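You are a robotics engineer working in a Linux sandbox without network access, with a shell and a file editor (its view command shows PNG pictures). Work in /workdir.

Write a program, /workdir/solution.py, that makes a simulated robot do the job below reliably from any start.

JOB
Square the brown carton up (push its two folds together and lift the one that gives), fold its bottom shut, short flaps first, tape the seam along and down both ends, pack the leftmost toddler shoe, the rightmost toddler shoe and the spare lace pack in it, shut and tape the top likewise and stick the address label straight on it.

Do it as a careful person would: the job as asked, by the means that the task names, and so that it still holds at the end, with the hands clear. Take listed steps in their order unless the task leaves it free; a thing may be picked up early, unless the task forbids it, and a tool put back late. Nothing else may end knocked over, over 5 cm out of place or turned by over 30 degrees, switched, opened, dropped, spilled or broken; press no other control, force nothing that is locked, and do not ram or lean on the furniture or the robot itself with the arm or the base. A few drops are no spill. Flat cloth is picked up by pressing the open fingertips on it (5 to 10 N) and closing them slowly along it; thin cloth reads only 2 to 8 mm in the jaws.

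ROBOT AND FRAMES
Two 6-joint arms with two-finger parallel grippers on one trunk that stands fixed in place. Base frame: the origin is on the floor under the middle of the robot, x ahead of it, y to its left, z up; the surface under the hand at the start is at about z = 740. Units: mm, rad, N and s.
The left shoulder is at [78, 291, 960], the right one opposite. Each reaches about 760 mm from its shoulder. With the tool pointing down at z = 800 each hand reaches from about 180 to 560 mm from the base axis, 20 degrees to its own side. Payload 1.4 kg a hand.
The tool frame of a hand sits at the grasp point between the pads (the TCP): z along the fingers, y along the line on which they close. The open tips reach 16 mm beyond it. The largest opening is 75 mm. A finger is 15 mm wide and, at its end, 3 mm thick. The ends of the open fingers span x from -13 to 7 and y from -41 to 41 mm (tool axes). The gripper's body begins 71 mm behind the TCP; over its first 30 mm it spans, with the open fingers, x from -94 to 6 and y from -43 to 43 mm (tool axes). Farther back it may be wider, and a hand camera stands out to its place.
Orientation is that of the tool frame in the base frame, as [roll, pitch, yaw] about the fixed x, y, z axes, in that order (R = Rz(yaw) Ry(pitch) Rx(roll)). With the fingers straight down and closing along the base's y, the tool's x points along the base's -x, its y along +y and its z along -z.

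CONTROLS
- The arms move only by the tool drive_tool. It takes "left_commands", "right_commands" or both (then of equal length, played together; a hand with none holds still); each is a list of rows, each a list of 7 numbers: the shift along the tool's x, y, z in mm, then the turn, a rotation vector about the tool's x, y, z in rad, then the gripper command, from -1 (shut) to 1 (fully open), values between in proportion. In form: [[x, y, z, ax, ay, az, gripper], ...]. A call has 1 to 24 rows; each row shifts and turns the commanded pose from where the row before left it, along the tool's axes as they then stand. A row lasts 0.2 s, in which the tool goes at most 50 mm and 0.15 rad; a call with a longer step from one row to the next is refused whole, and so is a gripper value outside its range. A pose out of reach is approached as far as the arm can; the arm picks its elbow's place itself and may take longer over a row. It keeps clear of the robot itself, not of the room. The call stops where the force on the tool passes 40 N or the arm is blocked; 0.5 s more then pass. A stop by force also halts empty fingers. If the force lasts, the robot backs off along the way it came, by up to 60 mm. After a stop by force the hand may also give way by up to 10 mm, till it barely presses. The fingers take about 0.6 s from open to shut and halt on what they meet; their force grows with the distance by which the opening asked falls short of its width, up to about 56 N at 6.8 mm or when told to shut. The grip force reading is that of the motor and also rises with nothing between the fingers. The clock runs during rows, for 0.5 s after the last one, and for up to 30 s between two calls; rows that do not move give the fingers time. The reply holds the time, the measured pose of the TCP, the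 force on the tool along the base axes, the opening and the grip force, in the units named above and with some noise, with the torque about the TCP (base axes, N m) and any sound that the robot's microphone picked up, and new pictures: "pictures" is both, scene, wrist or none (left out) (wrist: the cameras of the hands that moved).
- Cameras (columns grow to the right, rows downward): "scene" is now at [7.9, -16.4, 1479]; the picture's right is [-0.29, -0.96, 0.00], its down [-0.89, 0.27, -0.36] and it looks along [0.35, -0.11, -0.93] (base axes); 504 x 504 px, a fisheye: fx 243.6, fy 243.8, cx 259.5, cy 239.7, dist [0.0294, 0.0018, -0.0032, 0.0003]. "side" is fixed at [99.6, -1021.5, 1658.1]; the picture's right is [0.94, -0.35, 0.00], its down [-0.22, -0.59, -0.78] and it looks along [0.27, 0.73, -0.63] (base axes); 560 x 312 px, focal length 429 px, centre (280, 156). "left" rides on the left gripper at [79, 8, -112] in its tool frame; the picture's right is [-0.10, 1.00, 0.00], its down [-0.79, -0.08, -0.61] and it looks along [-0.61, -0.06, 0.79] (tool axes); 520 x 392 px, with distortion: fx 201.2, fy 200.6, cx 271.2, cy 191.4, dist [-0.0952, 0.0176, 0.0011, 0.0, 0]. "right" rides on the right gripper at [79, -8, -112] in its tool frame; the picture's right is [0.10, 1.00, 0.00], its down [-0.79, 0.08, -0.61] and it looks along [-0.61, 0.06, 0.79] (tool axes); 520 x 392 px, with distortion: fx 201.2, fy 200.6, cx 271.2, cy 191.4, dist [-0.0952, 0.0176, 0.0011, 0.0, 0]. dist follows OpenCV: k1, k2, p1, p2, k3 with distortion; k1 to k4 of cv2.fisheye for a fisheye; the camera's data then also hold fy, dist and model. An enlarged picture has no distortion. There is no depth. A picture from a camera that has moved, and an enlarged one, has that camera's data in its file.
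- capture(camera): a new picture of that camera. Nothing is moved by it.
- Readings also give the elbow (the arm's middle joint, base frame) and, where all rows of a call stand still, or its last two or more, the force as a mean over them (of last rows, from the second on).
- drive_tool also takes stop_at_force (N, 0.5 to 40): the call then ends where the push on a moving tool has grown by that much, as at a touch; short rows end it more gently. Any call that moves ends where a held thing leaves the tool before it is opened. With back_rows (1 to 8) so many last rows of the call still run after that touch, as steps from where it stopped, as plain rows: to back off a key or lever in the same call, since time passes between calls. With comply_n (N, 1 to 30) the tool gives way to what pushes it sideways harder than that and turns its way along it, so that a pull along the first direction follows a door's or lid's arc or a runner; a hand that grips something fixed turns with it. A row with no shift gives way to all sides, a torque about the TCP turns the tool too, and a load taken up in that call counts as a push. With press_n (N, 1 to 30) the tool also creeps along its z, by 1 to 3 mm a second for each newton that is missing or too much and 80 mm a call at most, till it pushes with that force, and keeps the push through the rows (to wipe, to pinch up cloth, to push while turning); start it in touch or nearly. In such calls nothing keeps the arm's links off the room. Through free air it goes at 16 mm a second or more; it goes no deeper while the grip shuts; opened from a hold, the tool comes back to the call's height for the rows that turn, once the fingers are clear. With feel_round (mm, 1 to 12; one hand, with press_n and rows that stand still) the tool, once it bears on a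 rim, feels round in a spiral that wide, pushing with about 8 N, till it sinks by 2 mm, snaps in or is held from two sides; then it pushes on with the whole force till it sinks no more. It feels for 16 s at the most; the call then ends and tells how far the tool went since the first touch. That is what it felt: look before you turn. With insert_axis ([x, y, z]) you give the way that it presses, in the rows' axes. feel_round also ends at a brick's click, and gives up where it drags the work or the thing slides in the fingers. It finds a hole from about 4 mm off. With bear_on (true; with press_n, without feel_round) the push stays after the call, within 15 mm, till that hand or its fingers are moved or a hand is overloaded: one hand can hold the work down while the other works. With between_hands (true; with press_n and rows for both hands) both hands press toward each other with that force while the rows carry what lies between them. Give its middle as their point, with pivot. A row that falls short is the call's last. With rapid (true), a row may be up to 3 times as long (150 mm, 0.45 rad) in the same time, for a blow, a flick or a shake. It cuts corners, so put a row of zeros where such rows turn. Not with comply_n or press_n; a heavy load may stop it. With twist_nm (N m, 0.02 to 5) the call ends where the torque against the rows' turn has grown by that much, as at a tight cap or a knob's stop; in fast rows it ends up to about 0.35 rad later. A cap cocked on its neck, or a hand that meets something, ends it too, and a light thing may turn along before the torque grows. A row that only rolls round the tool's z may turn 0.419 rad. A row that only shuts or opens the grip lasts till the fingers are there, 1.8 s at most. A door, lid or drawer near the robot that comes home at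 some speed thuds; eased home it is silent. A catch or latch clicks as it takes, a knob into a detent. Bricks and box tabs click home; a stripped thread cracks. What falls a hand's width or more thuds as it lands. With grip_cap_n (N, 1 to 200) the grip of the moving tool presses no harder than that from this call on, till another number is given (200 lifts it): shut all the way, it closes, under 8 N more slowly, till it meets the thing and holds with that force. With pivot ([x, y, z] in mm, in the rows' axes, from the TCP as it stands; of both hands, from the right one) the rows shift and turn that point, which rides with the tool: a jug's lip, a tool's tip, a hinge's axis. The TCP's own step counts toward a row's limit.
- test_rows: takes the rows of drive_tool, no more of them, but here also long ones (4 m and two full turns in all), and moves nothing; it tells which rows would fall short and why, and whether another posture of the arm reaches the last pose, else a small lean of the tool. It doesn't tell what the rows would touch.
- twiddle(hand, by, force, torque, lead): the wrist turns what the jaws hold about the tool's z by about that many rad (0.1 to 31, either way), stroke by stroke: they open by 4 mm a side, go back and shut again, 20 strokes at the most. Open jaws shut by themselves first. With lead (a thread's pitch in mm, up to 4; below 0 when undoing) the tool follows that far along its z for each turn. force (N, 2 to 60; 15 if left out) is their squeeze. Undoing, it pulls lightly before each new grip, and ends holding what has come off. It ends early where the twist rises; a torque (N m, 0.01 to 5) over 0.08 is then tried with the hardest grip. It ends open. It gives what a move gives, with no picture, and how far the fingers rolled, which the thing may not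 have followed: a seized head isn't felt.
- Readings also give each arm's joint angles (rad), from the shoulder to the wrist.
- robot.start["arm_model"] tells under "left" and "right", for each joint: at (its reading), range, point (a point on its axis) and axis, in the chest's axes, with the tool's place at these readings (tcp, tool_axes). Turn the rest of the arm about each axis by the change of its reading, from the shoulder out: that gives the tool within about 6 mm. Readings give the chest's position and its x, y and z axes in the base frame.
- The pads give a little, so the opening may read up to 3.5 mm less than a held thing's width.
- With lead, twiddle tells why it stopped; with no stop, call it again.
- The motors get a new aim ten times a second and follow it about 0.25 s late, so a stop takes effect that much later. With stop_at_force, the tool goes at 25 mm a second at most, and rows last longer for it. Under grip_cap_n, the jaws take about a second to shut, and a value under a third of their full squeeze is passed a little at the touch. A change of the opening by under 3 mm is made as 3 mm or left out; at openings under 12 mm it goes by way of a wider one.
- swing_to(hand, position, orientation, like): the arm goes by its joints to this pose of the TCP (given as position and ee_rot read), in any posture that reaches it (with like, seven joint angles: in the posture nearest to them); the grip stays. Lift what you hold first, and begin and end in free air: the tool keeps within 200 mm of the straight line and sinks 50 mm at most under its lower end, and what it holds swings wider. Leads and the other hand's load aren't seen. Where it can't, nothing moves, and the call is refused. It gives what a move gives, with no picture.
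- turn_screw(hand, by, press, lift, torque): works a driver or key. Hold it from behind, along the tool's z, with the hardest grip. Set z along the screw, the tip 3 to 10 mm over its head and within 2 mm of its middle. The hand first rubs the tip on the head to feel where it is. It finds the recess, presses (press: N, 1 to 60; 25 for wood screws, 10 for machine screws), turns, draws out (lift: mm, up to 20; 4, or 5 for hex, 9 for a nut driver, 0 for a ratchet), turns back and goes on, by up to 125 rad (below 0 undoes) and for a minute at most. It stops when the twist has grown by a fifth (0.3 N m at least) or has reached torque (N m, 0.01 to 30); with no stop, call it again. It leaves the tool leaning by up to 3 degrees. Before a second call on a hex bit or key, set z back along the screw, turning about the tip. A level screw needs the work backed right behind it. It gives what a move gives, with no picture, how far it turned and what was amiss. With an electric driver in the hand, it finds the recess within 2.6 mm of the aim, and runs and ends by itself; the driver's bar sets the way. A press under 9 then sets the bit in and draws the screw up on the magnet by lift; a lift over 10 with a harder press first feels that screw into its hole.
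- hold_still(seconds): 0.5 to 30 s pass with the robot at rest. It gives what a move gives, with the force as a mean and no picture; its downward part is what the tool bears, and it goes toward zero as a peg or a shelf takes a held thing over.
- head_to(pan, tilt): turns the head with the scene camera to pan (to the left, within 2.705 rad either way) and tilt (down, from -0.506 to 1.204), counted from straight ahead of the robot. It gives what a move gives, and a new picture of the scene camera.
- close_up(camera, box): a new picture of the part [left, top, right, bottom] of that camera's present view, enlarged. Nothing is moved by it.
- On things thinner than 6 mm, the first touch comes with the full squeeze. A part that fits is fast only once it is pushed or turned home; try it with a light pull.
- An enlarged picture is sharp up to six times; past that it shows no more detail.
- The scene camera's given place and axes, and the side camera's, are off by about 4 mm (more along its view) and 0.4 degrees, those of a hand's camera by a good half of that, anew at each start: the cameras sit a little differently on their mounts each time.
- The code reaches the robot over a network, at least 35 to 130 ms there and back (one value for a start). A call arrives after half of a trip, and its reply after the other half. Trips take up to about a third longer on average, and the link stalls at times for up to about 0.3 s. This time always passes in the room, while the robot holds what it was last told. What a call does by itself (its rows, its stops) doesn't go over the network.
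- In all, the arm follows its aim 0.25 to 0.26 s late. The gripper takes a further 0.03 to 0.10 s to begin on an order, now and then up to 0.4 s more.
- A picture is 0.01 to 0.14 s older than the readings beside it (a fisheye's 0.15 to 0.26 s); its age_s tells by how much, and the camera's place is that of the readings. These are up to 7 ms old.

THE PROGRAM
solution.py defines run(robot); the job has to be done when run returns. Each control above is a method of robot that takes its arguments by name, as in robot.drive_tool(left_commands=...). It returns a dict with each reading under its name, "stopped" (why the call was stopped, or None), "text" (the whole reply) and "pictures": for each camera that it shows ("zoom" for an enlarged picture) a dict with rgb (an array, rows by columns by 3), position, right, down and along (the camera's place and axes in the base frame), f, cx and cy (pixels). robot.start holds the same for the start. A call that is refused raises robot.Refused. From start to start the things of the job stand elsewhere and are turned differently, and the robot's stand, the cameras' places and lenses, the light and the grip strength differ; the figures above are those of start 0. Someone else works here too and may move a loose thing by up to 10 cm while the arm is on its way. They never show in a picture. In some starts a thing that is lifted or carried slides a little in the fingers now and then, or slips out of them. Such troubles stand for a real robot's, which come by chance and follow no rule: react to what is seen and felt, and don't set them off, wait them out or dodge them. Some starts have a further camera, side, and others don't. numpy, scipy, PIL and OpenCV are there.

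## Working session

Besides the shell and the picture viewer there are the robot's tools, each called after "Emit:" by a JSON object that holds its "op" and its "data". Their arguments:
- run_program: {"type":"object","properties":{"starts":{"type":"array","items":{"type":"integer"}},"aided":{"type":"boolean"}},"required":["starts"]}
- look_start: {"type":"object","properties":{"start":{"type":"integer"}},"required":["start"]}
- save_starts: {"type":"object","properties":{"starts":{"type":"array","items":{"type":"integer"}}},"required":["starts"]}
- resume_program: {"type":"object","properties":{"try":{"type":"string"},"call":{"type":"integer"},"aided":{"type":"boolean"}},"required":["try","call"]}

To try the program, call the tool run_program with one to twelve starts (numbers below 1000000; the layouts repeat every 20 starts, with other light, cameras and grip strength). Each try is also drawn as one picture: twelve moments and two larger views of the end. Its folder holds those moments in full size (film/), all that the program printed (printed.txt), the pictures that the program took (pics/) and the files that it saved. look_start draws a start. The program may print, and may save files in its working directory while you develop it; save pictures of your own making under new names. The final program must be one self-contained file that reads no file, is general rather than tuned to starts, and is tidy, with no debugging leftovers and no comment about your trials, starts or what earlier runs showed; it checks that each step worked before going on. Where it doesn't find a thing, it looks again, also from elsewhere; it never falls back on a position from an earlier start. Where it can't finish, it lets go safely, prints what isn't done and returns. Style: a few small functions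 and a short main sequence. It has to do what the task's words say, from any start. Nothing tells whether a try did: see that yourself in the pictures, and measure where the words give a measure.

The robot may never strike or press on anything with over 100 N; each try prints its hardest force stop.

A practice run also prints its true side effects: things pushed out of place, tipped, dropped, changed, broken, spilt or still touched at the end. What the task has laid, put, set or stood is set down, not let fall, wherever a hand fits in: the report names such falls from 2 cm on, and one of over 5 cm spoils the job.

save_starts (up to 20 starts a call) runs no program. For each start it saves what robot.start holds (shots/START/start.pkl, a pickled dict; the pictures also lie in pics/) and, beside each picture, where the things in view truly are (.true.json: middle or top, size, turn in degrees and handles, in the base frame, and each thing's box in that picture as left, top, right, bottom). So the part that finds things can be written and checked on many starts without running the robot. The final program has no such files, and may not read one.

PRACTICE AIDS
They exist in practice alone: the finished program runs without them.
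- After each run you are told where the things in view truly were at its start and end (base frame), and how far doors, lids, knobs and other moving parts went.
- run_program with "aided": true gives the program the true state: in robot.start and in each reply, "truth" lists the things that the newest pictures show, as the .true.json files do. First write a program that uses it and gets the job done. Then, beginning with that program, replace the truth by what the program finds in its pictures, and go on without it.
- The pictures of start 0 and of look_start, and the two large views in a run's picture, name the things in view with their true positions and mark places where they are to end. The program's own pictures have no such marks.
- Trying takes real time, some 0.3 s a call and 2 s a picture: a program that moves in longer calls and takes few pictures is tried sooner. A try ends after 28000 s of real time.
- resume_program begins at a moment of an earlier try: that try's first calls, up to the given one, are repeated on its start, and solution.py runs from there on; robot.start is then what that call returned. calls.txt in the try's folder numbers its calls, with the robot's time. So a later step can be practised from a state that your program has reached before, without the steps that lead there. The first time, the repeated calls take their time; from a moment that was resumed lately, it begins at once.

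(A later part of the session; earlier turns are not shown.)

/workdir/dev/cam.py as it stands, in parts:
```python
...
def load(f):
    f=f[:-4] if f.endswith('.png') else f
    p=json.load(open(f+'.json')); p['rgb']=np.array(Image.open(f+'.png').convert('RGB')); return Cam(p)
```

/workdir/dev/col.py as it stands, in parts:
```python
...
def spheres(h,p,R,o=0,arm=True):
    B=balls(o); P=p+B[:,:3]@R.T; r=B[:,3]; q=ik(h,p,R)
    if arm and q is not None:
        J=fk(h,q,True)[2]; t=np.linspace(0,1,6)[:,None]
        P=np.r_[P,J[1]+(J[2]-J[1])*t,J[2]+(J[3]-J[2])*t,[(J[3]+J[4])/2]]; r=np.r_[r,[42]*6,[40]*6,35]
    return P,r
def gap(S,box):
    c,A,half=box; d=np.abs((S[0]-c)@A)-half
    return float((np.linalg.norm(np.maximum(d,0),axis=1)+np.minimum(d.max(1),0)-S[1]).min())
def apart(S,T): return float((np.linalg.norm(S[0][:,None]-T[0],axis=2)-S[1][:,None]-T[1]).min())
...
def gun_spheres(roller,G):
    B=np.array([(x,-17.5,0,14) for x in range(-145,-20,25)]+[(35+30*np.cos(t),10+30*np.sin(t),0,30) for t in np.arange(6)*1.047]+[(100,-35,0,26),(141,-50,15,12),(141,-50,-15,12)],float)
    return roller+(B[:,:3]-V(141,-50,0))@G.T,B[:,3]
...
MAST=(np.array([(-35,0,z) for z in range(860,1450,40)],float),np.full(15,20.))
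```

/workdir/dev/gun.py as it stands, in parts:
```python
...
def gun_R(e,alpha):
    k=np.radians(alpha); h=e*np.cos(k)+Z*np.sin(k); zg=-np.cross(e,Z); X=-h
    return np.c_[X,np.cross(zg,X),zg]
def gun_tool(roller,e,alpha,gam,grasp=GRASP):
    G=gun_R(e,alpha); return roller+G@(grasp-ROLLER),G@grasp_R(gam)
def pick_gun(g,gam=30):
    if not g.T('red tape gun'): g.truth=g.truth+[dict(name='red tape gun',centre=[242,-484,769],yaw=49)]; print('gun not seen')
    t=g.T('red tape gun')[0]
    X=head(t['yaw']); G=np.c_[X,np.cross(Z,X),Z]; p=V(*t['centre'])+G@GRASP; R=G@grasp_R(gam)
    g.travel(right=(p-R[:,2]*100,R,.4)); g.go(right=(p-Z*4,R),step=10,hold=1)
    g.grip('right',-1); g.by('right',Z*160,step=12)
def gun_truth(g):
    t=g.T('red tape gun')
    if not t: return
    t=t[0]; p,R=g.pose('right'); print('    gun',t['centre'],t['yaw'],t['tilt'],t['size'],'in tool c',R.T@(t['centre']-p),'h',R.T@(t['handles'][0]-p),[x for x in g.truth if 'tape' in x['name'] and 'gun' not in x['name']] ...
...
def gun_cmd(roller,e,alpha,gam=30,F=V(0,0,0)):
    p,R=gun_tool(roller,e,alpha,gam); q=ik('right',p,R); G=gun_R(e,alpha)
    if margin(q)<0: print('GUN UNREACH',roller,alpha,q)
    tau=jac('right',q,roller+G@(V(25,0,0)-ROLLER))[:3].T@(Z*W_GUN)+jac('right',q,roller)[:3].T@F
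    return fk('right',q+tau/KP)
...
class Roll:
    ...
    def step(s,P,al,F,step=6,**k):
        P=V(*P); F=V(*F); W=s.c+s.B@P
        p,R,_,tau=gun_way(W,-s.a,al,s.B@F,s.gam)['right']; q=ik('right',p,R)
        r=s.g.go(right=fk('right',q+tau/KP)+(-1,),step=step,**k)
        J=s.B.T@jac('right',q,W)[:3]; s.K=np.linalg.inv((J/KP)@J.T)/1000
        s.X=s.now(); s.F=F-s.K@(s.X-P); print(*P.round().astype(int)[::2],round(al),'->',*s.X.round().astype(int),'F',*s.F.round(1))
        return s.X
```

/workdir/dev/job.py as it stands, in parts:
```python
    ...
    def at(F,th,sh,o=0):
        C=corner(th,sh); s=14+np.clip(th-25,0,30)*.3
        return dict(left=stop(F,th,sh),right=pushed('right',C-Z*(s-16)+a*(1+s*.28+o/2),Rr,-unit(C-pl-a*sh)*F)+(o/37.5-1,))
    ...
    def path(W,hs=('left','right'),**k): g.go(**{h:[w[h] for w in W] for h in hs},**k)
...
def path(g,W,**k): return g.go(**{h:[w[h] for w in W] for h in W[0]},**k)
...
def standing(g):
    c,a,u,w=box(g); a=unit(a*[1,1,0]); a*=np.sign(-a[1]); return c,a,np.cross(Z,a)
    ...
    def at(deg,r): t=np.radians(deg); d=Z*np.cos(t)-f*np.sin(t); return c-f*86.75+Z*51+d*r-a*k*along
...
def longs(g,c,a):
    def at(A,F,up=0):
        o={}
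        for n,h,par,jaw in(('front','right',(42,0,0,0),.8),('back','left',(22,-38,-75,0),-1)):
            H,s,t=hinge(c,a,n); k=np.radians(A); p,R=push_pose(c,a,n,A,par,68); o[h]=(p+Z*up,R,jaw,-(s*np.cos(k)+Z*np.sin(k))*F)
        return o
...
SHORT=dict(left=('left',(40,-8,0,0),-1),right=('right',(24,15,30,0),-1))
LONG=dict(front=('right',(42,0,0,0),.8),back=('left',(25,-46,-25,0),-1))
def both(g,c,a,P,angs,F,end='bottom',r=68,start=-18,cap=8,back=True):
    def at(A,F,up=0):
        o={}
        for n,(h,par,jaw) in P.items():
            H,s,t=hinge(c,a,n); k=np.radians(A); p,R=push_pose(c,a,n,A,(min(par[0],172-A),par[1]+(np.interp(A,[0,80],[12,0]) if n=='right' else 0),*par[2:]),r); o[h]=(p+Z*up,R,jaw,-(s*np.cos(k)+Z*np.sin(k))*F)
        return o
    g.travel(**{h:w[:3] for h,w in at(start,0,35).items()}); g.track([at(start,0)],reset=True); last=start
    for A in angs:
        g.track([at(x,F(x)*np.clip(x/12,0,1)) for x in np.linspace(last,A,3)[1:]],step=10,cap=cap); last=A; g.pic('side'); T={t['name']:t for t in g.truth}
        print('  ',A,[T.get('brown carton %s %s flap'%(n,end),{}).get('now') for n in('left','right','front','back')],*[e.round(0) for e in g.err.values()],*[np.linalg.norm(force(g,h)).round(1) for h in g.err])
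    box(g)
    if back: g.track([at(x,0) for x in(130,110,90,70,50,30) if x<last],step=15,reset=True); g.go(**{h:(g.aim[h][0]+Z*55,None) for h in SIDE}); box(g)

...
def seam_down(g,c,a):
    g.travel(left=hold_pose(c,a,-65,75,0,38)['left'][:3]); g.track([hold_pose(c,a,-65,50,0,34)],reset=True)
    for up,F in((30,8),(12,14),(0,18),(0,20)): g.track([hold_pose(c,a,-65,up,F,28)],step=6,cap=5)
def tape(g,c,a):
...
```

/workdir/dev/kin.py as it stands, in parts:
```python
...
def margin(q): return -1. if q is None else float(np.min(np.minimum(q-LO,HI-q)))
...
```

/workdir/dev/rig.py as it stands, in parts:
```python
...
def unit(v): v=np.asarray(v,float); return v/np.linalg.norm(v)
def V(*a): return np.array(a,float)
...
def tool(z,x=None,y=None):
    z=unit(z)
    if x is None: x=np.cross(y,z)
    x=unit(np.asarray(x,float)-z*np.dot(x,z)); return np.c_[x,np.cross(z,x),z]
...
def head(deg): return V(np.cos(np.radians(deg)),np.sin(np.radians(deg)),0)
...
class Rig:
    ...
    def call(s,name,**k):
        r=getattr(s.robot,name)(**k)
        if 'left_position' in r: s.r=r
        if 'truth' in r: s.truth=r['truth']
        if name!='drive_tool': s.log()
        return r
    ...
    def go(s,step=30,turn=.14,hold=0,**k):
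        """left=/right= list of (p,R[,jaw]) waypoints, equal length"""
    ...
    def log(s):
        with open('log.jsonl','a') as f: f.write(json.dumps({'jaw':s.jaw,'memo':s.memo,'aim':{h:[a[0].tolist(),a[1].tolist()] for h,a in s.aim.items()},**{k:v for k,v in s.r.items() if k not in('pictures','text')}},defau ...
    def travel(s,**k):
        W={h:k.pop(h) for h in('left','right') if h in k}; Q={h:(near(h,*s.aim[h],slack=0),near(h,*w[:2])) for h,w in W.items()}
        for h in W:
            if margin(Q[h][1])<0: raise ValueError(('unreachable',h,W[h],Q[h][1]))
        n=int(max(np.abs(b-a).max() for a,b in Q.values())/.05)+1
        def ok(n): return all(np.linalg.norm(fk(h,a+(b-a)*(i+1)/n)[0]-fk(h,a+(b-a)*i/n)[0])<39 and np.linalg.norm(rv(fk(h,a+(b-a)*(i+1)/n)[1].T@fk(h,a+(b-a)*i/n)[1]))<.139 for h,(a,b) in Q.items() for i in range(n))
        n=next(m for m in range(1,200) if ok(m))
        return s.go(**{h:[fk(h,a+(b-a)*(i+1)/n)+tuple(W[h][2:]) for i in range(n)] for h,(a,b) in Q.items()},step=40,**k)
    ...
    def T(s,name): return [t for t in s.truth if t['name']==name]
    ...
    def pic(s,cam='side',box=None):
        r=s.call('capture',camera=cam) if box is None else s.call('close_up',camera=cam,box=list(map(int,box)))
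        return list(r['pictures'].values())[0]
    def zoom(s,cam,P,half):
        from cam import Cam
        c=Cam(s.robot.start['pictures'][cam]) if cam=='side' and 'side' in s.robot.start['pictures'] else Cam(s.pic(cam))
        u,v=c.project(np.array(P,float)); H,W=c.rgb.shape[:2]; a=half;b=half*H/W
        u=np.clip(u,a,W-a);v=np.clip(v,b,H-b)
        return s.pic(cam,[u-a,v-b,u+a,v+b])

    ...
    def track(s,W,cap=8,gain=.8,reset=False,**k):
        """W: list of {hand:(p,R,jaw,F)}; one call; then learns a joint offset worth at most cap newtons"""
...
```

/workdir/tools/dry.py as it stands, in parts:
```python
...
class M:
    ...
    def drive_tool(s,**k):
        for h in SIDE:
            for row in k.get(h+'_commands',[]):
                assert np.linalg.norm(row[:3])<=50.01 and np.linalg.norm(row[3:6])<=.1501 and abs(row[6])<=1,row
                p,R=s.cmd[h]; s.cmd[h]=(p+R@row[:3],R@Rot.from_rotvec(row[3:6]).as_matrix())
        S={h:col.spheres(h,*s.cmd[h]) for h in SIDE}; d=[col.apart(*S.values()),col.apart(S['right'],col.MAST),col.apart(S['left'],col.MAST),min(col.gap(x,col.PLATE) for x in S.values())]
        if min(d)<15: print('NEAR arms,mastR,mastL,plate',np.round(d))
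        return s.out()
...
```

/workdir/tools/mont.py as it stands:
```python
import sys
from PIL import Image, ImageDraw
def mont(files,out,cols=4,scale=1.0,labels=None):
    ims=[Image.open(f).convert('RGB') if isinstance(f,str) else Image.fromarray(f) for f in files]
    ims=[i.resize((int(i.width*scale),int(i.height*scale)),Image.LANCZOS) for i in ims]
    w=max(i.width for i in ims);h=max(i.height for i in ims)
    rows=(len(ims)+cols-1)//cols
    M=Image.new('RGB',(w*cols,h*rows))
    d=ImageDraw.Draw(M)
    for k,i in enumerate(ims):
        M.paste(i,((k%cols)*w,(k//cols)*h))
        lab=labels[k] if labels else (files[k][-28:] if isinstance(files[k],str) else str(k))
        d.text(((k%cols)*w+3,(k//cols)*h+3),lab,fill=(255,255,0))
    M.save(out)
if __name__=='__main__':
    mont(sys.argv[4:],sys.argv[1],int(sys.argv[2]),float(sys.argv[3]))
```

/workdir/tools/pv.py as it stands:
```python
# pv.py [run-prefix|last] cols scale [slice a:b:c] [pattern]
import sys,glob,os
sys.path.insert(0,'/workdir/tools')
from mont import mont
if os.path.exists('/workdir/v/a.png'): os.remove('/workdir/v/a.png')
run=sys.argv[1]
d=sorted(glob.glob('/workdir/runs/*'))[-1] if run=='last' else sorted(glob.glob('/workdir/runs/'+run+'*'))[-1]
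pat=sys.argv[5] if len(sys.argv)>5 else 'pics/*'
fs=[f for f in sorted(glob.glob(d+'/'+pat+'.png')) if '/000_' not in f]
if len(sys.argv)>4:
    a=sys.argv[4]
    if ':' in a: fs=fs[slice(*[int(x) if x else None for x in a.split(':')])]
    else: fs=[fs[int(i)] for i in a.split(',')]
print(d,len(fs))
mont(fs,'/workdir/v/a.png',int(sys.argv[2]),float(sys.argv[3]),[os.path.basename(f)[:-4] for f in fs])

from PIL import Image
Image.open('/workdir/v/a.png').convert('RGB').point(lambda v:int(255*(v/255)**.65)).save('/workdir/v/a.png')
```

```bash
cd /workdir; sed -i "s/back=('left',(25,-46,-25,0),-1))/back=('left',(43,-45,-125,0),-1))/" dev/job.py
cat > solution.py <<'E'
import sys; sys.path.insert(0,'/workdir/dev')
from job import *
def run(robot):
    g=Rig(robot); GRASP[:]=(-50,-17.5,0)
    c,a,f=standing(g)
    both(g,c,a,LONG,(0,15,25,40,60,80,95),lambda A:6.5,r=65); c,a,f=standing(g)
    g.go(right=(g.aim['right'][0]-f*90+a*60+Z*20,None))
    seam_down(g,c,a); c,a,f=standing(g)
    g.travel(right=(V(250,-380,1000),tool(-Z+V(.3,0,0),x=V(-1,0,0)),1)); g.pic('right'); g.pic('side'); pick_gun(g); GRASP[:]=(-58,-17.5,-10)
    g.travel(right=gun_cmd(c+a*190+Z*30,-a,92)); g.pic('side'); gun_truth(g)
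    tape(g,c,a); g.zoom('scene',c+Z*45,60); g.zoom('side',c+Z*45,70)
E
python tools/dry.py 42 127.3 2>&1 | grep -E "NEAR|LEAN|TIGHT|Error|error|UNREACH" | head -20
```

```text
NEAR arms,mastR,mastL,plate [-23. 178. 182.  58.]
NEAR arms,mastR,mastL,plate [-35. 178. 183.  58.]
```

```bash
cd /workdir; python - <<'E'
s=open('tools/dry.py').read()
s=s.replace("print('NEAR arms,mastR,mastL,plate',np.round(d))","print('NEAR arms,mastR,mastL,plate',np.round(d),[(f.name,f.lineno) for f in __import__('traceback').extract_stack()[2:-2]])")
open('tools/dry.py','w').write(s)
E
python tools/dry.py 42 127.3 2>&1 | grep -E "NEAR|LEAN|TIGHT|Error|error|UNREACH" | head -20; grep -n "g.track\|g.go" dev/job.py | sed -n '28,50p' | cut -c1-150
```

```text
NEAR arms,mastR,mastL,plate [-23. 178. 182.  58.] [('tape', 191), ('step', 46), ('go', 68)]
NEAR arms,mastR,mastL,plate [-35. 178. 183.  58.] [('tape', 194), ('go', 68)]
195:            g.track([side_hold(c,a,0,14)],step=6,cap=3); print(g.err); box(g)
```

Emit:
{"op": "resume_program", "data": {"try": "042_start3", "call": 105, "aided": true}}

```text
start 3: the program crashed; ended at 251 s after 94 calls; force stops 0; side effects: shoe carton back bottom is still touched; parcel gun is still touched; picture: runs/043_start3/film.png
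truly, at the start (base frame, mm): brown carton middle [405.0, -44.0, 742.0], turned -102.0 degrees; toddler shoe middle [570.0, 231.0, 771.0], turned -128.0 degrees; brown carton inside top [362.0, -34.0, 828.0], turned -102.0 degrees; toddler shoe middle [501.0, 129.0, 771.0], turned -113.0 degrees; spare lace pack middle [434.0, 261.0, 754.0], turned -31.0 degrees; address label middle [673.0, 30.0, 815.0], turned -102.0 degrees; brown carton front bottom flap middle [313.0, -24.0, 742.0], turned to 0.0 degrees (shut 90.0, open 0.0); brown carton left bottom flap middle [325.0, 10.0, 749.0], turned to 0.0 degrees (shut 90.0, open 0.0); brown carton back bottom flap middle [278.0, -190.0, 752.0], turned to 0.0 degrees (shut 90.0, open 0.0); brown carton right bottom flap middle [274.0, -225.0, 745.0], turned to -0.0 degrees (shut 90.0, open 0.0); brown carton left wall middle [413.0, -9.0, 749.0], turned to 2.0 degrees (shut 90.0, open 0.0); brown carton back wall middle [370.0, -210.0, 752.0], turned to 178.0 degrees (shut 90.0, open 0.0); brown carton right wall middle [362.0, -244.0, 745.0], turned to 2.0 degrees (shut 90.0, open 0.0); brown carton left top flap middle [500.0, -28.0, 749.0], turned to 0.0 degrees (shut 90.0, open 0.0); brown carton front top flap middle [497.0, -63.0, 742.0], turned to 0.0 degrees (shut 90.0, open 0.0); brown carton back top flap middle [461.0, -229.0, 752.0], turned to 0.0 degrees (shut 90.0, open 0.0)
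truly, at the end (base frame, mm): brown carton middle [318.0, -174.0, 876.0], turned -58.0 degrees; toddler shoe middle [570.0, 231.0, 771.0], turned -128.0 degrees; brown carton inside top [392.0, -129.0, 921.0], turned -58.0 degrees; toddler shoe middle [502.0, 130.0, 771.0], turned -114.0 degrees; spare lace pack middle [434.0, 261.0, 754.0], turned -31.0 degrees; address label middle [673.0, 30.0, 815.0], turned -102.0 degrees; brown carton left bottom flap middle [351.0, -65.0, 921.0], turned to 92.2 degrees (shut 90.0, open 0.0); red tape gun middle [38.0, 74.0, 1075.0], turned -138.0 degrees; brown carton left wall middle [330.0, -27.0, 876.0], turned to 87.7 degrees (shut 90.0, open 0.0); brown carton back bottom flap middle [432.0, -111.0, 926.0], turned to 90.4 degrees (shut 90.0, open 0.0); brown carton back wall middle [469.0, -89.0, 876.0], turned to 92.3 degrees (shut 90.0, open 0.0); brown carton left top flap middle [330.0, -28.0, 786.0], turned to 1.3 degrees (shut 90.0, open 0.0); brown carton front bottom flap middle [318.0, -173.0, 970.0], turned to 0.8 degrees (shut 90.0, open 0.0); brown carton back top flap middle [464.0, -92.0, 782.0], turned to 7.0 degrees (shut 90.0, open 0.0); brown carton right bottom flap middle [436.0, -198.0, 917.0], turned to 97.4 degrees (shut 90.0, open 0.0); brown carton right wall middle [457.0, -235.0, 876.0], turned to 87.7 degrees (shut 90.0, open 0.0)
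truly, parts that move: brown carton front bottom flap turns from 90 (shut) to 0 (open) degrees: 0 at the start, -4.7 to 2.9 on the way, 0.8 at the end; brown carton left bottom flap turns from 90 (shut) to 0 (open) degrees: 0 at the start, 0 to 169.9 on the way, 92.2 at the end; brown carton back bottom flap turns from 90 (shut) to 0 (open) degrees: 0 at the start, -0.7 to 90.5 on the way, 90.4 at the end; brown carton right bottom flap turns from 90 (shut) to 0 (open) degrees: -0 at the start, -0 to 172 on the way, 97.4 at the end; brown carton left wall turns from 90 (shut) to 0 (open) degrees: 2 at the start, 2 to 92.4 on the way, 87.7 at the end; brown carton back wall turns from 90 (shut) to 0 (open) degrees: 178 at the start, 87.6 to 178 on the way, 92.3 at the end; brown carton right wall turns from 90 (shut) to 0 (open) degrees: 2 at the start, 2 to 92.4 on the way, 87.7 at the end; brown carton left top flap turns from 90 (shut) to 0 (open) degrees: 0 at the start, 0 to 1.3 on the way, 1.3 at the end
w 1 (row 1: the arm would meet the other arm; short by 6.0 mm and 0.017 rad)']
   ! ['right hand out of reach, approached as far as the arm can: row 1 (row 1: the arm would meet the other arm; short by 7.0 mm and 0.017 rad)']
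   ! ['right hand out of reach, approached as far as the arm can: row 1 (row 1: the arm would meet the other arm; short by 6.0 mm and 0.017 rad)']
-128 67 42 -> -68 1 67 F -65.6 -66.1 4.4
   ! ['right hand out of reach, approached as far as the arm can: row 1 (row 1: the arm would meet the other arm; short by 6.0 mm and 0.017 rad)']
   ! ['right hand out of reach, approached as far as the arm can: row 1 (row 1: the arm would meet the other arm; short by 6.0 mm and 0.017 rad)']
   ! ['right hand out of reach, approached as far as the arm can: row 1 (row 1: the arm would meet the other arm; short by 6.0 mm and 0.017 rad)']
   ! ['right hand out of reach, approached as far as the arm can: row 1 (row 1: the arm would meet the other arm; short by 6.0 mm and 0.017 rad)']
-135 67 42 -> -68 1 67 F -80.6 -80.7 5.5
   ! ["right hand out of reach, approached as far as the arm can: row 2 (row 2: the arm would meet the robot's body; short by 6.0 mm and 0.017 rad)"]
   ! ["right hand out of reach, approached as far as the arm can: row 1 (row 1: the arm would meet the robot's body; short by 6.0 mm and 0.017 rad)"]
   ! ["right hand out of reach, approached as far as the arm can: row 1 (row 1: the arm would meet the robot's body; short by 6.0 mm and 0.017 rad)"]
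-142 67 42 -> -383 -285 94 F 33.1 96.6 -102.2
Traceback (most recent call last):
  File "solution.py", line 11, in run
    tape(g,c,a); g.zoom('scene',c+Z*45,60); g.zoom('side',c+Z*45,70)
    ~~~~^^^^^^^
  File "/workdir/dev/job.py", line 199, in tape
    r.step((r.X[0],0,z),40,r.F*[0,1,1]*(z<40)+[5.5,0,0])
    ~~~~~~^^^^^^^^^^^^^^^^^^^^^^^^^^^^^^^^^^^^^^^^^^^^^^
  File "/workdir/dev/gun.py", line 45, in step
    p,R,_,tau=gun_way(W,-s.a,al,s.B@F,s.gam)['right']; q=ik('right',p,R)
              ~~~~~~~^^^^^^^^^^^^^^^^^^^^^^^
  File "/workdir/dev/gun.py", line 34, in gun_way
    if margin(q)<0: raise ValueError(('GUN UNREACH',roller,alpha,q))
                    ^^^^^^^^^^^^^^^^^^^^^^^^^^^^^^^^^^^^^^^^^^^^^^^^
ValueError: ('GUN UNREACH', array([193.46, 194.88, 918.  ]), 40, None)
```

```bash
cd /workdir; cut -c1-170 runs/043_start3/printed.txt | uniq | head -60
```

```text
    box [ 356.  -157.5  876. ] a [ 0.56 -0.83  0.  ] w [0.83 0.56 0.  ] bbf=-0 bw=92 fbf=-1 ftf=-0 lbf=102 ltf=1 lw=88 rbf=102 rtf=-0 rw=88
   0 [101.9, 102.2, -1.4, 0.1] [-4. -2. -7.] [-0. -1. 30.] 4.6 8.8
   15 [99.7, 100.1, 2.9, 3.6] [14.  8.  8.] [-21.  -9.  -4.] 4.0 6.5
   25 [99.7, 100.1, 2.7, 3.4] [4. 1. 1.] [-7. -2. -2.] 6.7 8.0
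   40 [99.7, 100.0, 2.7, 4.6] [-10.  -3.  -8.] [9. 5. 4.] 1.5 16.8
   60 [99.7, 100.0, 2.3, 25.0] [-14.  -6.  -9.] [8. 4. 9.] 7.3 15.0
   80 [96.1, 97.5, 1.4, 87.5] [-9. -5. -8.] [  6.   7. -31.] 5.9 8.7
   95 [97.3, 97.5, 1.4, 90.4] [-10.  -4. -10.] [  6.   7. -15.] 4.3 10.9
    box [ 411.5 -121.   884. ] a [ 0.56 -0.83  0.  ] w [ 0.82  0.55 -0.16] bbf=90 btf=13 bw=92 fbf=1 ftf=-0 lbf=97 ltf=1 lw=88 rbf=98 rtf=0 rw=88
    box [ 390.5 -133.   876. ] a [ 0.52 -0.85  0.  ] w [0.85 0.52 0.  ] bbf=45 btf=5 bw=92 fbf=1 ftf=-0 lbf=97 ltf=1 lw=88 rbf=97 rw=88
    box [ 394. -131.  876.] a [ 0.52 -0.85  0.  ] w [0.85 0.52 0.  ] bbf=90 btf=8 bw=92 fbf=1 ftf=-2 lbf=96 ltf=1 lw=88 rbf=97 rw=88
    gun [521.0, -341.0, 1037.0] 145.0 88 [307.0, 125.0, 58.0] in tool c [ 58.86 -13.23  20.41] h [-24.99  -1.09 -23.72] []
160 0 92 -> 165 5 6 F -0.2 0.4 -1.5
148 0 92 -> 146 1 1 F -1.3 0.2 -1.5
146 0 92 -> 144 1 0 F -2.9 -0.1 -1.2
144 0 92 -> 140 1 -1 F -5.3 -0.5 -0.7
140 14 92 -> 140 -4 6 F -5.5 -1.3 1.5
140 28 92 -> 139 -3 26 F -5.5 -1.0 1.6
140 40 92 -> 139 -2 45 F -5.5 0.2 -0.5
140 48 92 -> 138 -1 51 F -5.4 0.9 -1.8
140 54 92 -> 105 -1 64 F -3.5 2.0 -5.2
119 64 92 -> 126 16 69 F 0.1 -0.3 -0.1
119 65 92 -> 127 7 63 F -0.2 -1.9 -5.2
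107 63 91 -> 117 -4 63 F -0.9 -0.7 -8.0
87 63 90 -> 87 -4 63 F -1.0 0.2 -8.0
67 63 88 -> 65 0 64 F -0.9 0.2 -7.0
47 64 84 -> 45 3 64 F -0.8 -0.2 -6.7
{'left': array([0.46, 1.29, 2.96])}
    box [ 393.5 -131.   876. ] a [ 0.52 -0.85  0.  ] w [0.85 0.52 0.  ] bbf=90 btf=7 bw=92 fbf=1 lbf=96 ltf=1 lw=88 rbf=97 rw=88
27 64 79 -> 28 1 65 F -0.8 -0.3 -6.9
7 65 73 -> 3 -1 65 F -0.3 0.3 -7.8
-13 65 67 -> -12 -2 66 F -0.0 1.0 -7.9
-33 66 61 -> -28 0 67 F -0.8 0.3 -6.3
-53 67 56 -> -54 1 67 F -0.8 0.2 -7.0
   ! ['right hand out of reach, approached as far as the arm can: row 7 (row 7: the arm would meet the other arm; short by 7.0 mm and 0.017 rad)']
-73 67 50 -> -68 1 67 F -2.1 -1.4 -5.8
   ! ['right hand out of reach, approached as far as the arm can: row 1 (row 1: the arm would meet the other arm; short by 6.0 mm and 0.0 rad)']
-93 67 44 -> -68 1 67 F -8.8 -8.5 -1.6
   ! ['right hand out of reach, approached as far as the arm can: row 1 (row 1: the arm would meet the other arm; short by 5.0 mm and 0.0 rad)']
-100 67 42 -> -68 1 67 F -17.4 -17.5 -0.3
   ! ['right hand out of reach, approached as far as the arm can: row 1 (row 1: the arm would meet the other arm; short by 6.0 mm and 0.017 rad)']
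-107 67 42 -> -68 1 67 F -27.5 -27.9 0.9
   ! ['right hand out of reach, approached as far as the arm can: row 1 (row 1: the arm would meet the other arm; short by 6.0 mm and 0.017 rad)']
-114 67 42 -> -68 1 67 F -38.9 -39.6 2.2
   ! ['right hand out of reach, approached as far as the arm can: row 1 (row 1: the arm would meet the other arm; short by 6.0 mm and 0.017 rad)']
-121 67 42 -> -68 1 67 F -51.6 -52.4 3.3
   ! ['right hand out of reach, approached as far as the arm can: row 1 (row 1: the arm would meet the other arm; short by 6.0 mm and 0.017 rad)']
   ! ['right hand out of reach, approached as far as the arm can: row 1 (row 1: the arm would meet the other arm; short by 7.0 mm and 0.017 rad)']
   ! ['right hand out of reach, approached as far as the arm can: row 1 (row 1: the arm would meet the other arm; short by 6.0 mm and 0.017 rad)']
-128 67 42 -> -68 1 67 F -65.6 -66.1 4.4
   ! ['right hand out of reach, approached as far as the arm can: row 1 (row 1: the arm would meet the other arm; short by 6.0 mm and 0.017 rad)']
-135 67 42 -> -68 1 67 F -80.6 -80.7 5.5
   ! ["right hand out of reach, approached as far as the arm can: row 2 (row 2: the arm would meet the robot's body; short by 6.0 mm and 0.017 rad)"]
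   ! ["right hand out of reach, approached as far as the arm can: row 1 (row 1: the arm would meet the robot's body; short by 6.0 mm and 0.017 rad)"]
-142 67 42 -> -383 -285 94 F 33.1 96.6 -102.2
Traceback (most recent call last):
```

```bash
cd /workdir; python - <<'E'
import sys,json; sys.path.insert(0,'dev')
from col import *
L=[json.loads(l) for l in open('runs/043_start3/log.jsonl')]
c=V(393.5,-131,876); a=unit([.52,-.85,0]); B=np.c_[a,np.cross(Z,a),Z]
for e in L[-26:-14]:
    for nm,P in (('meas',{h:(V(*e[h+'_position']),Rot.from_euler('xyz',e[h+'_ee_rot']).as_matrix()) for h in SIDE}),('aim',{h:(V(*e['aim'][h][0]),np.array(e['aim'][h][1])) for h in SIDE})):
        S={h:spheres(h,*P[h],o=e[h+'_grip_width']) for h in SIDE}
        D=np.linalg.norm(S['left'][0][:,None]-S['right'][0],axis=2)-S['left'][1][:,None]-S['right'][1]; i,j=np.unravel_index(D.argmin(),D.shape)
        print(e['time'],nm,D.min().round(),i,j,len(D),((S['left'][0][i]-c)@B).round(),((S['right'][0][j]-c)@B).round(),end=' | ')
    print()
E
python tools/pv.py last 3 .8 -4: 'film/*'
```

```text
217.2 meas 125.0 38 0 64 [-101.  109.  158.] [-69.  21. 254.] | 217.2 aim 139.0 62 0 64 [-163.  178.  211.] [-75.  22. 246.] | 
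219.3 meas 114.0 25 0 64 [-118.  114.  153.] [-104.   22.  247.] | 219.3 aim 112.0 61 4 64 [-204.  152.  224.] [-121.   24.  255.] | 
221.5 meas 88.0 59 44 64 [-300.   92.  279.] [-232.  -14.  325.] | 221.5 aim 86.0 60 8 64 [-246.  126.  236.] [-176.   16.  260.] | 
223.5 meas 65.0 58 44 64 [-343.   65.  284.] [-269.  -14.  308.] | 223.5 aim 70.0 58 44 64 [-328.   74.  262.] [-269.  -14.  308.] | 
224.4 meas 65.0 58 44 64 [-343.   65.  284.] [-269.  -13.  308.] | 224.4 aim 70.0 58 44 64 [-328.   74.  262.] [-269.  -13.  308.] | 
225.2 meas 65.0 58 44 64 [-343.   65.  284.] [-269.  -13.  308.] | 225.2 aim 70.0 58 44 64 [-328.   74.  262.] [-269.  -13.  308.] | 
226.0 meas 65.0 58 44 64 [-343.   65.  284.] [-269.  -13.  308.] | 226.0 aim 70.0 58 44 64 [-328.   74.  262.] [-269.  -13.  308.] | 
226.8 meas 65.0 58 44 64 [-343.   65.  284.] [-269.  -13.  308.] | 226.8 aim 70.0 58 44 64 [-328.   74.  262.] [-269.  -13.  308.] | 
227.7 meas 65.0 58 44 64 [-343.   65.  284.] [-269.  -13.  308.] | 227.7 aim 70.0 58 44 64 [-328.   74.  262.] [-269.  -13.  308.] | 
228.5 meas 65.0 58 44 64 [-343.   65.  284.] [-269.  -13.  308.] | 228.5 aim 70.0 58 44 64 [-328.   74.  262.] [-269.  -13.  308.] | 
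229.4 meas 65.0 58 44 64 [-343.   65.  284.] [-269.  -13.  308.] | 229.4 aim 70.0 58 44 64 [-328.   74.  262.] [-269.  -13.  308.] | 
230.2 meas 65.0 58 44 64 [-343.   65.  284.] [-269.  -13.  308.] | 230.2 aim 70.0 58 44 64 [-328.   74.  262.] [-269.  -13.  308.] | 
/workdir/runs/043_start3 4
```

View /workdir/v/a.png

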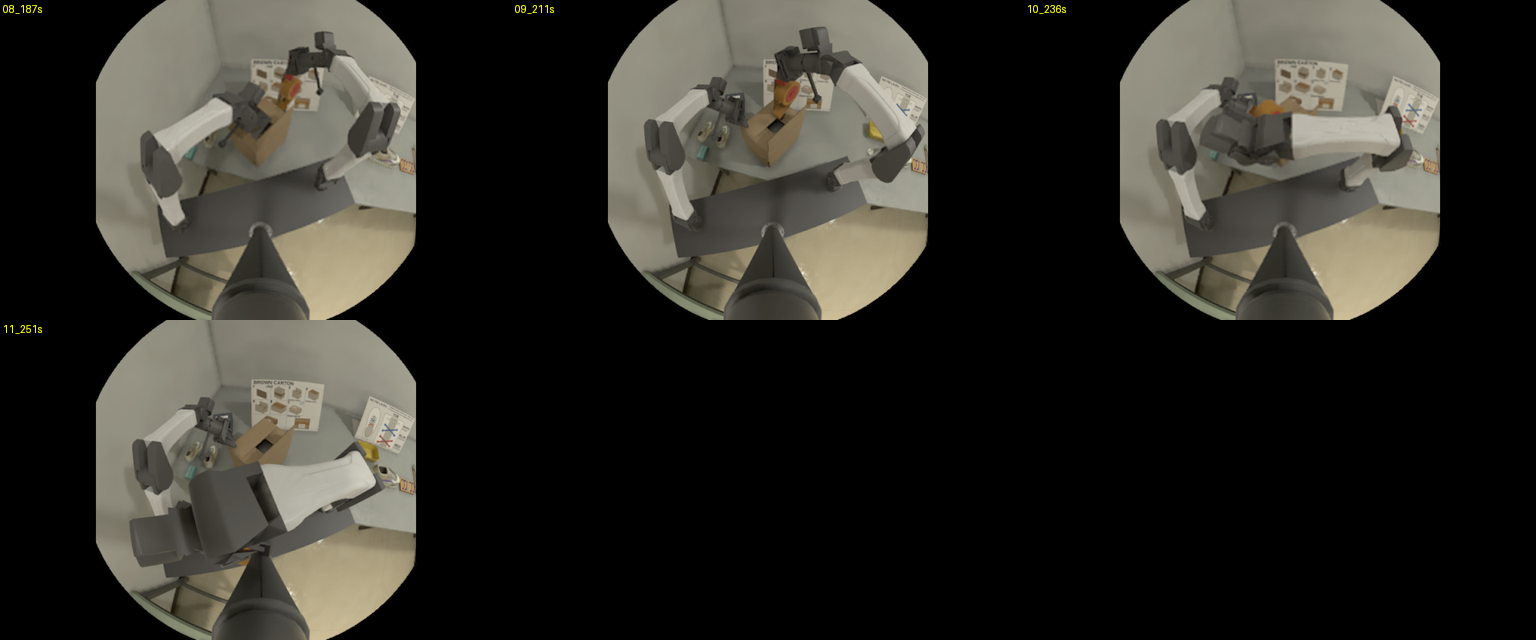

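```bash
cd /workdir
python - <<'E'
s=open('dev/job.py').read()
s=s.replace("""    g.travel(**{h:w[:3] for h,w in at(start,0,35).items()}); g.track([at(start,0)],reset=True); last=start""",
"""    g.travel(**{h:w[:3] for h,w in at(start,0,60,25).items()}); g.track([at(start,0,0,20),at(start,0)],reset=True,step=15); last=start""")
s=s.replace("""    def at(A,F,up=0):
        o={}
        for n,(h,par,jaw) in P.items():""","""    def at(A,F,up=0,out=0):
        o={}
        for n,(h,par,jaw) in P.items():""").replace("*par[2:]),r); o[h]=(p+Z*up,R,jaw","*par[2:]),r); o[h]=(p+Z*up+s*out,R,jaw")
open('dev/job.py','w').write(s)
s=open('dev/gun.py').read()
s=s.replace("        J=s.B.T@jac","        if 'out of reach' in r['text']: raise SystemExit\n        J=s.B.T@jac")
open('dev/gun.py','w').write(s)
E
cat > dev/plan4.py <<'E'
from job import *
from scipy.optimize import differential_evolution as de
GRASP[:]=(-58,-17.5,-10)
def hold(c,a,x,y,az,tilt,roll):
    f=np.cross(Z,a); d=-Z*np.cos(np.radians(tilt))+np.sin(np.radians(tilt))*(a*np.cos(np.radians(az))+f*np.sin(np.radians(az)))
    R=tool(d,x=-Z)@Rz(np.radians(roll)); return c+a*x+f*y+Z*56-R@V(0,0,15),R
def ev(c,a,par,v=False):
    L=hold(c,a,*par); SL=spheres('left',*L); w=[]
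    for x,z,al in((20,66,78),(-40,66,60),(-100,66,42),(-135,60,40),(-137,0,40),(-137,0,64),(-165,90,64)):
        P=c+a*x+Z*z; R=gun_tool(P,-a,al,30); SR=spheres('right',*R,22); SG=gun_spheres(P,gun_R(-a,al))
        w.append((apart((SL[0][-13:],SL[1][-13:]),SR)-65,apart(SL,SR)-40,apart(SL,SG),apart(SR,MAST),margin(ik('right',*R))*100))
    w=np.array(w); m=margin(ik('left',*L))*100; own=gap(SL,(c,np.c_[a,np.cross(Z,a),Z],V(123,88,54)))
    if v: print(w.T.round(),round(m),round(own))
    return min(w[:,0].min(),w[:,1].min(),w[:,2].min()*1.7,m*1.5,own*10+80)
if __name__=='__main__':
    for c,a in((V(393.5,-131,876),head(-58.5)),(V(355,-160,876),head(-55)),(V(372,-115,876),head(-55)),(V(355,-160,794),head(-55))):
        ev(c,a,(-95,62,-45,49,0),True)
    C=[(V(355,-160,876),head(-55)),(V(372,-115,876),head(-55)),(V(355,-160,794),head(-55))]
    r=de(lambda x:-min(ev(c,a,(x[0],64,*x[1:])) for c,a in C),[(-100,40),(-110,0),(20,65),(-120,120)],maxiter=15,popsize=8,seed=1,polish=False); print(r.x.round(),r.fun)
    for c,a in C: ev(c,a,(r.x[0],64,*r.x[1:]),True)
E
cd dev; time python plan4.py
```

```text
[[102.  14. -44. -57. -40. -26. -37.]
 [ 82.  12. -19. -32. -15.  -1. -12.]
 [105.  38.  12.   8.  32.  21.  10.]
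 [250. 174.  90.  71.  70. 127. 110.]
 [ 93.  85.  44.  38.  37.  73.  61.]] 68 3
[[114.  20.  -9. -18.   0.   3. -15.]
 [ 82.  12.  16.   7.  25.   2.  10.]
 [105.  38.  12.  12.  32.  21.  10.]
 [252. 159.  56.  34.  33. 100.  82.]
 [ 87.  84.  40.  34.  34.  69.  58.]] 80 3
[[106.  16. -25. -42. -31. -11. -29.]
 [ 82.  12.  -0. -17.  -6.   2.  -4.]
 [105.  38.  12.  12.  32.  21.  10.]
 [245. 153.  66.  48.  46. 103.  88.]
 [ 92.  83.  42.  36.  36.  71.  59.]] 75 3
[[114.  20.  -4.  -3.  17.  11. -14.]
 [ 82.  12.  21.  22.  42.   2.  11.]
 [105.  38.  12.  12.  32.  21.  10.]
 [252. 159.  56.  35.  33. 100.  82.]
 [ 85.  84.  40.  34.  34.  69.  64.]] 80 3
[-99. -27.  60. -72.] 24.28937948669956
[[182.  83.   7.  -3.  10.  29.  27.]
 [148.  83.  32.  22.  -5.  33.  52.]
 [114.  63.  35.  40.  13.  39.  50.]
 [252. 159.  56.  34.  33. 100.  82.]
 [ 87.  84.  40.  34.  34.  69.  58.]] 79 -1
[[177.  74. -16. -24. -17.  12.  13.]
 [148.  83.   9.   1.  -5.  33.  38.]
 [114.  63.  35.  31.  13.  39.  50.]
 [245. 153.  66.  48.  46. 103.  88.]
 [ 92.  83.  42.  36.  36.  71.  59.]] 70 -1
[[182.  77.  14.   6.  22.  29.  21.]
 [148.  83.  39.  31.  -5.  33.  46.]
 [114.  63.  35.  40.  13.  39.  50.]
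 [252. 159.  56.  35.  33. 100.  82.]
 [ 85.  84.  40.  34.  34.  69.  64.]] 79 -1
real	0m6.294s
user	0m6.308s
sys	0m0.092s
```

```bash
cd /workdir; cp solution.py dev/exp043.py; cat > solution.py <<'E'
import sys; sys.path.insert(0,'/workdir/dev')
from job import *
import pickle
def run(robot):
    g=Rig(robot); S={'start':robot.start}
    def keep(n,r): S[n]={k:v for k,v in r.items()}
    g.travel(left=(V(270,300,1030),tool(-Z+V(.2,0,0),x=V(-1,0,0))),right=(V(270,-300,1030),tool(-Z+V(.2,0,0),x=V(-1,0,0))))
    keep('park',g.call('head_to',pan=0,tilt=1.1))
    keep('zl',g.call('close_up',camera='scene',box=[140,110,300,270]))
    keep('zr',g.call('close_up',camera='scene',box=[240,110,400,270]))
    keep('right',g.call('capture',camera='right'))
    g.travel(right=(V(300,-140,1030),tool(-Z+V(.2,-.1,0),x=V(-1,-.5,0))))
    keep('gun',g.call('head_to',pan=-1.0,tilt=1.0))
    pickle.dump(S,open('look.pkl','wb'))
E
cat tools/layouts.py
```

```text
import sys; sys.path.insert(0,'/workdir/dev')
import json,glob,numpy as np,cv2
from cam import load
from PIL import Image
def things(k):
    seen={}
    for f in sorted(glob.glob(f'/workdir/shots/{k}/pics/*.true.json')):
        d=json.load(open(f)); d=d if isinstance(d,list) else d.get('things',d)
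        for t in d: seen[(t['name'],str(t.get('centre',t.get('top'))))]=t
    return list(seen.values())
if __name__=='__main__':
    res=3.2; x0,x1,y0,y1=0,900,-700,400; ims=[]
    for k in map(int,sys.argv[1:]):
        im=load(f'shots/{k}/pics/000_scene.png').top(742,x0,x1,y0,y1,res).copy()
        P=lambda p:(int((y1-p[1])/res),int((x1-p[0])/res))
        for x in range(0,901,100): cv2.line(im,P((x,y0)),P((x,y0+15)),(255,255,0)); cv2.line(im,P((x,-8)),P((x,8)),(255,255,0))
        for y in range(-700,401,100): cv2.line(im,P((392,y)),P((408,y)),(255,255,0))
        for t in things(k):
            if 'flap' in t['name'] or 'wall' in t['name'] or 'centre' not in t or t['name']=='brown carton': continue
            a=np.radians(t['yaw']); ex=np.array([np.cos(a),np.sin(a)]); ey=np.array([-ex[1],ex[0]]); c=np.array(t['centre'][:2]); s=t['size']
            cv2.polylines(im,[np.array([P(c+ex*i*s[0]/2+ey*j*s[1]/2) for i,j in((1,1),(1,-1),(-1,-1),(-1,1))])],True,(0,255,0))
        cv2.putText(im,str(k),(4,16),0,.6,(255,0,0),2); ims.append(im)
    n=4; ims+=[ims[0]*0]*(-len(ims)%n)
    Image.fromarray(np.vstack([np.hstack(ims[i:i+n]) for i in range(0,len(ims),n)])).save('v/a.png')
```

Emit:
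{"op": "run_program", "data": {"starts": [0], "aided": true}}

```text
start 0: the program ran to its end; ended at 7 s after 7 calls; force stops 0; side effects: none; picture: runs/044_start0/film.png
truly, at the start (base frame, mm): toddler shoe middle [511.0, 138.0, 771.0], turned -123.0 degrees; brown carton inside top [297.0, -66.0, 828.0], turned -126.0 degrees; toddler shoe middle [458.0, 65.0, 771.0], turned -129.0 degrees; spare lace pack middle [656.0, 110.0, 754.0], turned -42.0 degrees; address label middle [611.0, 4.0, 815.0], turned -126.0 degrees; brown carton back wall middle [234.0, -230.0, 752.0], turned to 178.0 degrees (shut 90.0, open 0.0); brown carton left wall middle [354.0, -64.0, 749.0], turned to 2.0 degrees (shut 90.0, open 0.0); brown carton back top flap middle [311.0, -285.0, 752.0], turned to 0.0 degrees (shut 90.0, open 0.0); brown carton front top flap middle [410.0, -147.0, 742.0], turned to 0.0 degrees (shut 90.0, open 0.0); brown carton back bottom flap middle [158.0, -175.0, 752.0], turned to 0.0 degrees (shut 90.0, open 0.0); brown carton left top flap middle [427.0, -116.0, 749.0], turned to 0.0 degrees (shut 90.0, open 0.0); brown carton front bottom flap middle [257.0, -37.0, 742.0], turned to 0.0 degrees (shut 90.0, open 0.0); brown carton left bottom flap middle [281.0, -11.0, 749.0], turned to 0.0 degrees (shut 90.0, open 0.0); brown carton right top flap middle [287.0, -311.0, 745.0], turned to -0.0 degrees (shut 90.0, open 0.0); label feeder middle [633.0, -11.0, 777.0], turned -126.0 degrees; red tape gun middle [212.0, -561.0, 769.0], turned 54.0 degrees
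truly, at the end (base frame, mm): brown carton middle [333.0, -92.0, 742.0], turned -126.0 degrees; toddler shoe middle [511.0, 138.0, 771.0], turned -123.0 degrees; brown carton inside top [297.0, -66.0, 828.0], turned -126.0 degrees; toddler shoe middle [458.0, 65.0, 771.0], turned -129.0 degrees; spare lace pack middle [656.0, 110.0, 754.0], turned -42.0 degrees; address label middle [611.0, 4.0, 815.0], turned -126.0 degrees; brown carton left wall middle [354.0, -64.0, 749.0], turned to 2.0 degrees (shut 90.0, open 0.0); brown carton back wall middle [234.0, -230.0, 752.0], turned to 178.0 degrees (shut 90.0, open 0.0); brown carton front top flap middle [410.0, -147.0, 742.0], turned to 0.0 degrees (shut 90.0, open 0.0); brown carton left top flap middle [427.0, -116.0, 749.0], turned to 0.0 degrees (shut 90.0, open 0.0); brown carton front bottom flap middle [257.0, -37.0, 742.0], turned to 0.0 degrees (shut 90.0, open 0.0); brown carton left bottom flap middle [281.0, -11.0, 749.0], turned to 0.0 degrees (shut 90.0, open 0.0); brown carton back top flap middle [311.0, -285.0, 752.0], turned to 0.0 degrees (shut 90.0, open 0.0); brown carton back bottom flap middle [158.0, -175.0, 752.0], turned to 0.0 degrees (shut 90.0, open 0.0); brown carton right top flap middle [287.0, -311.0, 745.0], turned to -0.0 degrees (shut 90.0, open 0.0); label feeder middle [633.0, -11.0, 777.0], turned -126.0 degrees
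truly, parts that move: brown carton back wall turns from 90 (shut) to 0 (open) degrees: 178 at the start, 178 to 178 on the way, 178 at the end; brown carton left wall turns from 90 (shut) to 0 (open) degrees: 2 at the start, 2 to 2 on the way, 2 at the end; brown carton back top flap turns from 90 (shut) to 0 (open) degrees: 0 at the start, 0 to 0 on the way, 0 at the end; brown carton front top flap turns from 90 (shut) to 0 (open) degrees: 0 at the start, 0 to 0 on the way, 0 at the end; brown carton back bottom flap turns from 90 (shut) to 0 (open) degrees: 0 at the start, 0 to 0 on the way, 0 at the end; brown carton left top flap turns from 90 (shut) to 0 (open) degrees: 0 at the start, 0 to 0 on the way, 0 at the end; brown carton front bottom flap turns from 90 (shut) to 0 (open) degrees: 0 at the start, 0 to 0 on the way, 0 at the end; brown carton left bottom flap turns from 90 (shut) to 0 (open) degrees: 0 at the start, 0 to 0 on the way, 0 at the end
```

```bash
cd /workdir; python tools/pv.py last 3 .9; python - <<'E'
import pickle
S=pickle.load(open('/workdir/runs/044_start0/look.pkl','rb'))
for n,r in S.items(): print(n,[t['name'] for t in r['truth'] if 'carton' not in t['name']], list(r['pictures']))
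print([t for t in S['gun']['truth'] if 'carton' not in t['name']])
E
```

```text
/workdir/runs/044_start0 5
start ['toddler shoe', 'toddler shoe', 'spare lace pack', 'address label', 'label feeder', 'red tape gun'] ['scene', 'right', 'left', 'side']
park ['toddler shoe', 'toddler shoe', 'spare lace pack', 'address label', 'red tape gun'] ['scene']
zl ['toddler shoe', 'toddler shoe', 'spare lace pack', 'address label', 'red tape gun'] ['zoom']
zr ['toddler shoe', 'toddler shoe', 'spare lace pack', 'address label', 'red tape gun'] ['zoom']
right ['toddler shoe', 'toddler shoe', 'spare lace pack', 'address label', 'red tape gun'] ['right']
gun ['toddler shoe', 'toddler shoe', 'spare lace pack', 'address label', 'label feeder'] ['scene']
[{'name': 'toddler shoe', 'centre': [511.0, 138.0, 771.0], 'size': [54.0, 143.0, 63.0], 'yaw': -123.0, 'tilt': 0, 'foot_top_z': [740.0, 803.0]}, {'name': 'toddler shoe', 'centre': [458.0, 65.0, 771.0], 'size': [54.0, 143.0, 63.0], 'yaw': -129.0, 'tilt': 0, 'foot_top_z': [740.0, 803.0]}, {'name': 'spare lace pack', 'centre': [656.0, 110.0, 754.0], 'size': [75.0, 45.0, 28.0], 'yaw': -42.0, 'tilt': 0, 'foot_top_z': [740.0, 768.0]}, {'name': 'address label', 'centre': [611.0, 4.0, 815.0], 'size': [76.0, 114.0, 0.0], 'yaw': -126.0, 'tilt': 0, 'foot_top_z': [814.0, 816.0]}, {'name': 'label feeder', 'centre': [633.0, -11.0, 777.0], 'size': [120.0, 118.0, 75.0], 'yaw': -126.0, 'tilt': 0, 'foot_top_z': [740.0, 815.0]}]
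```

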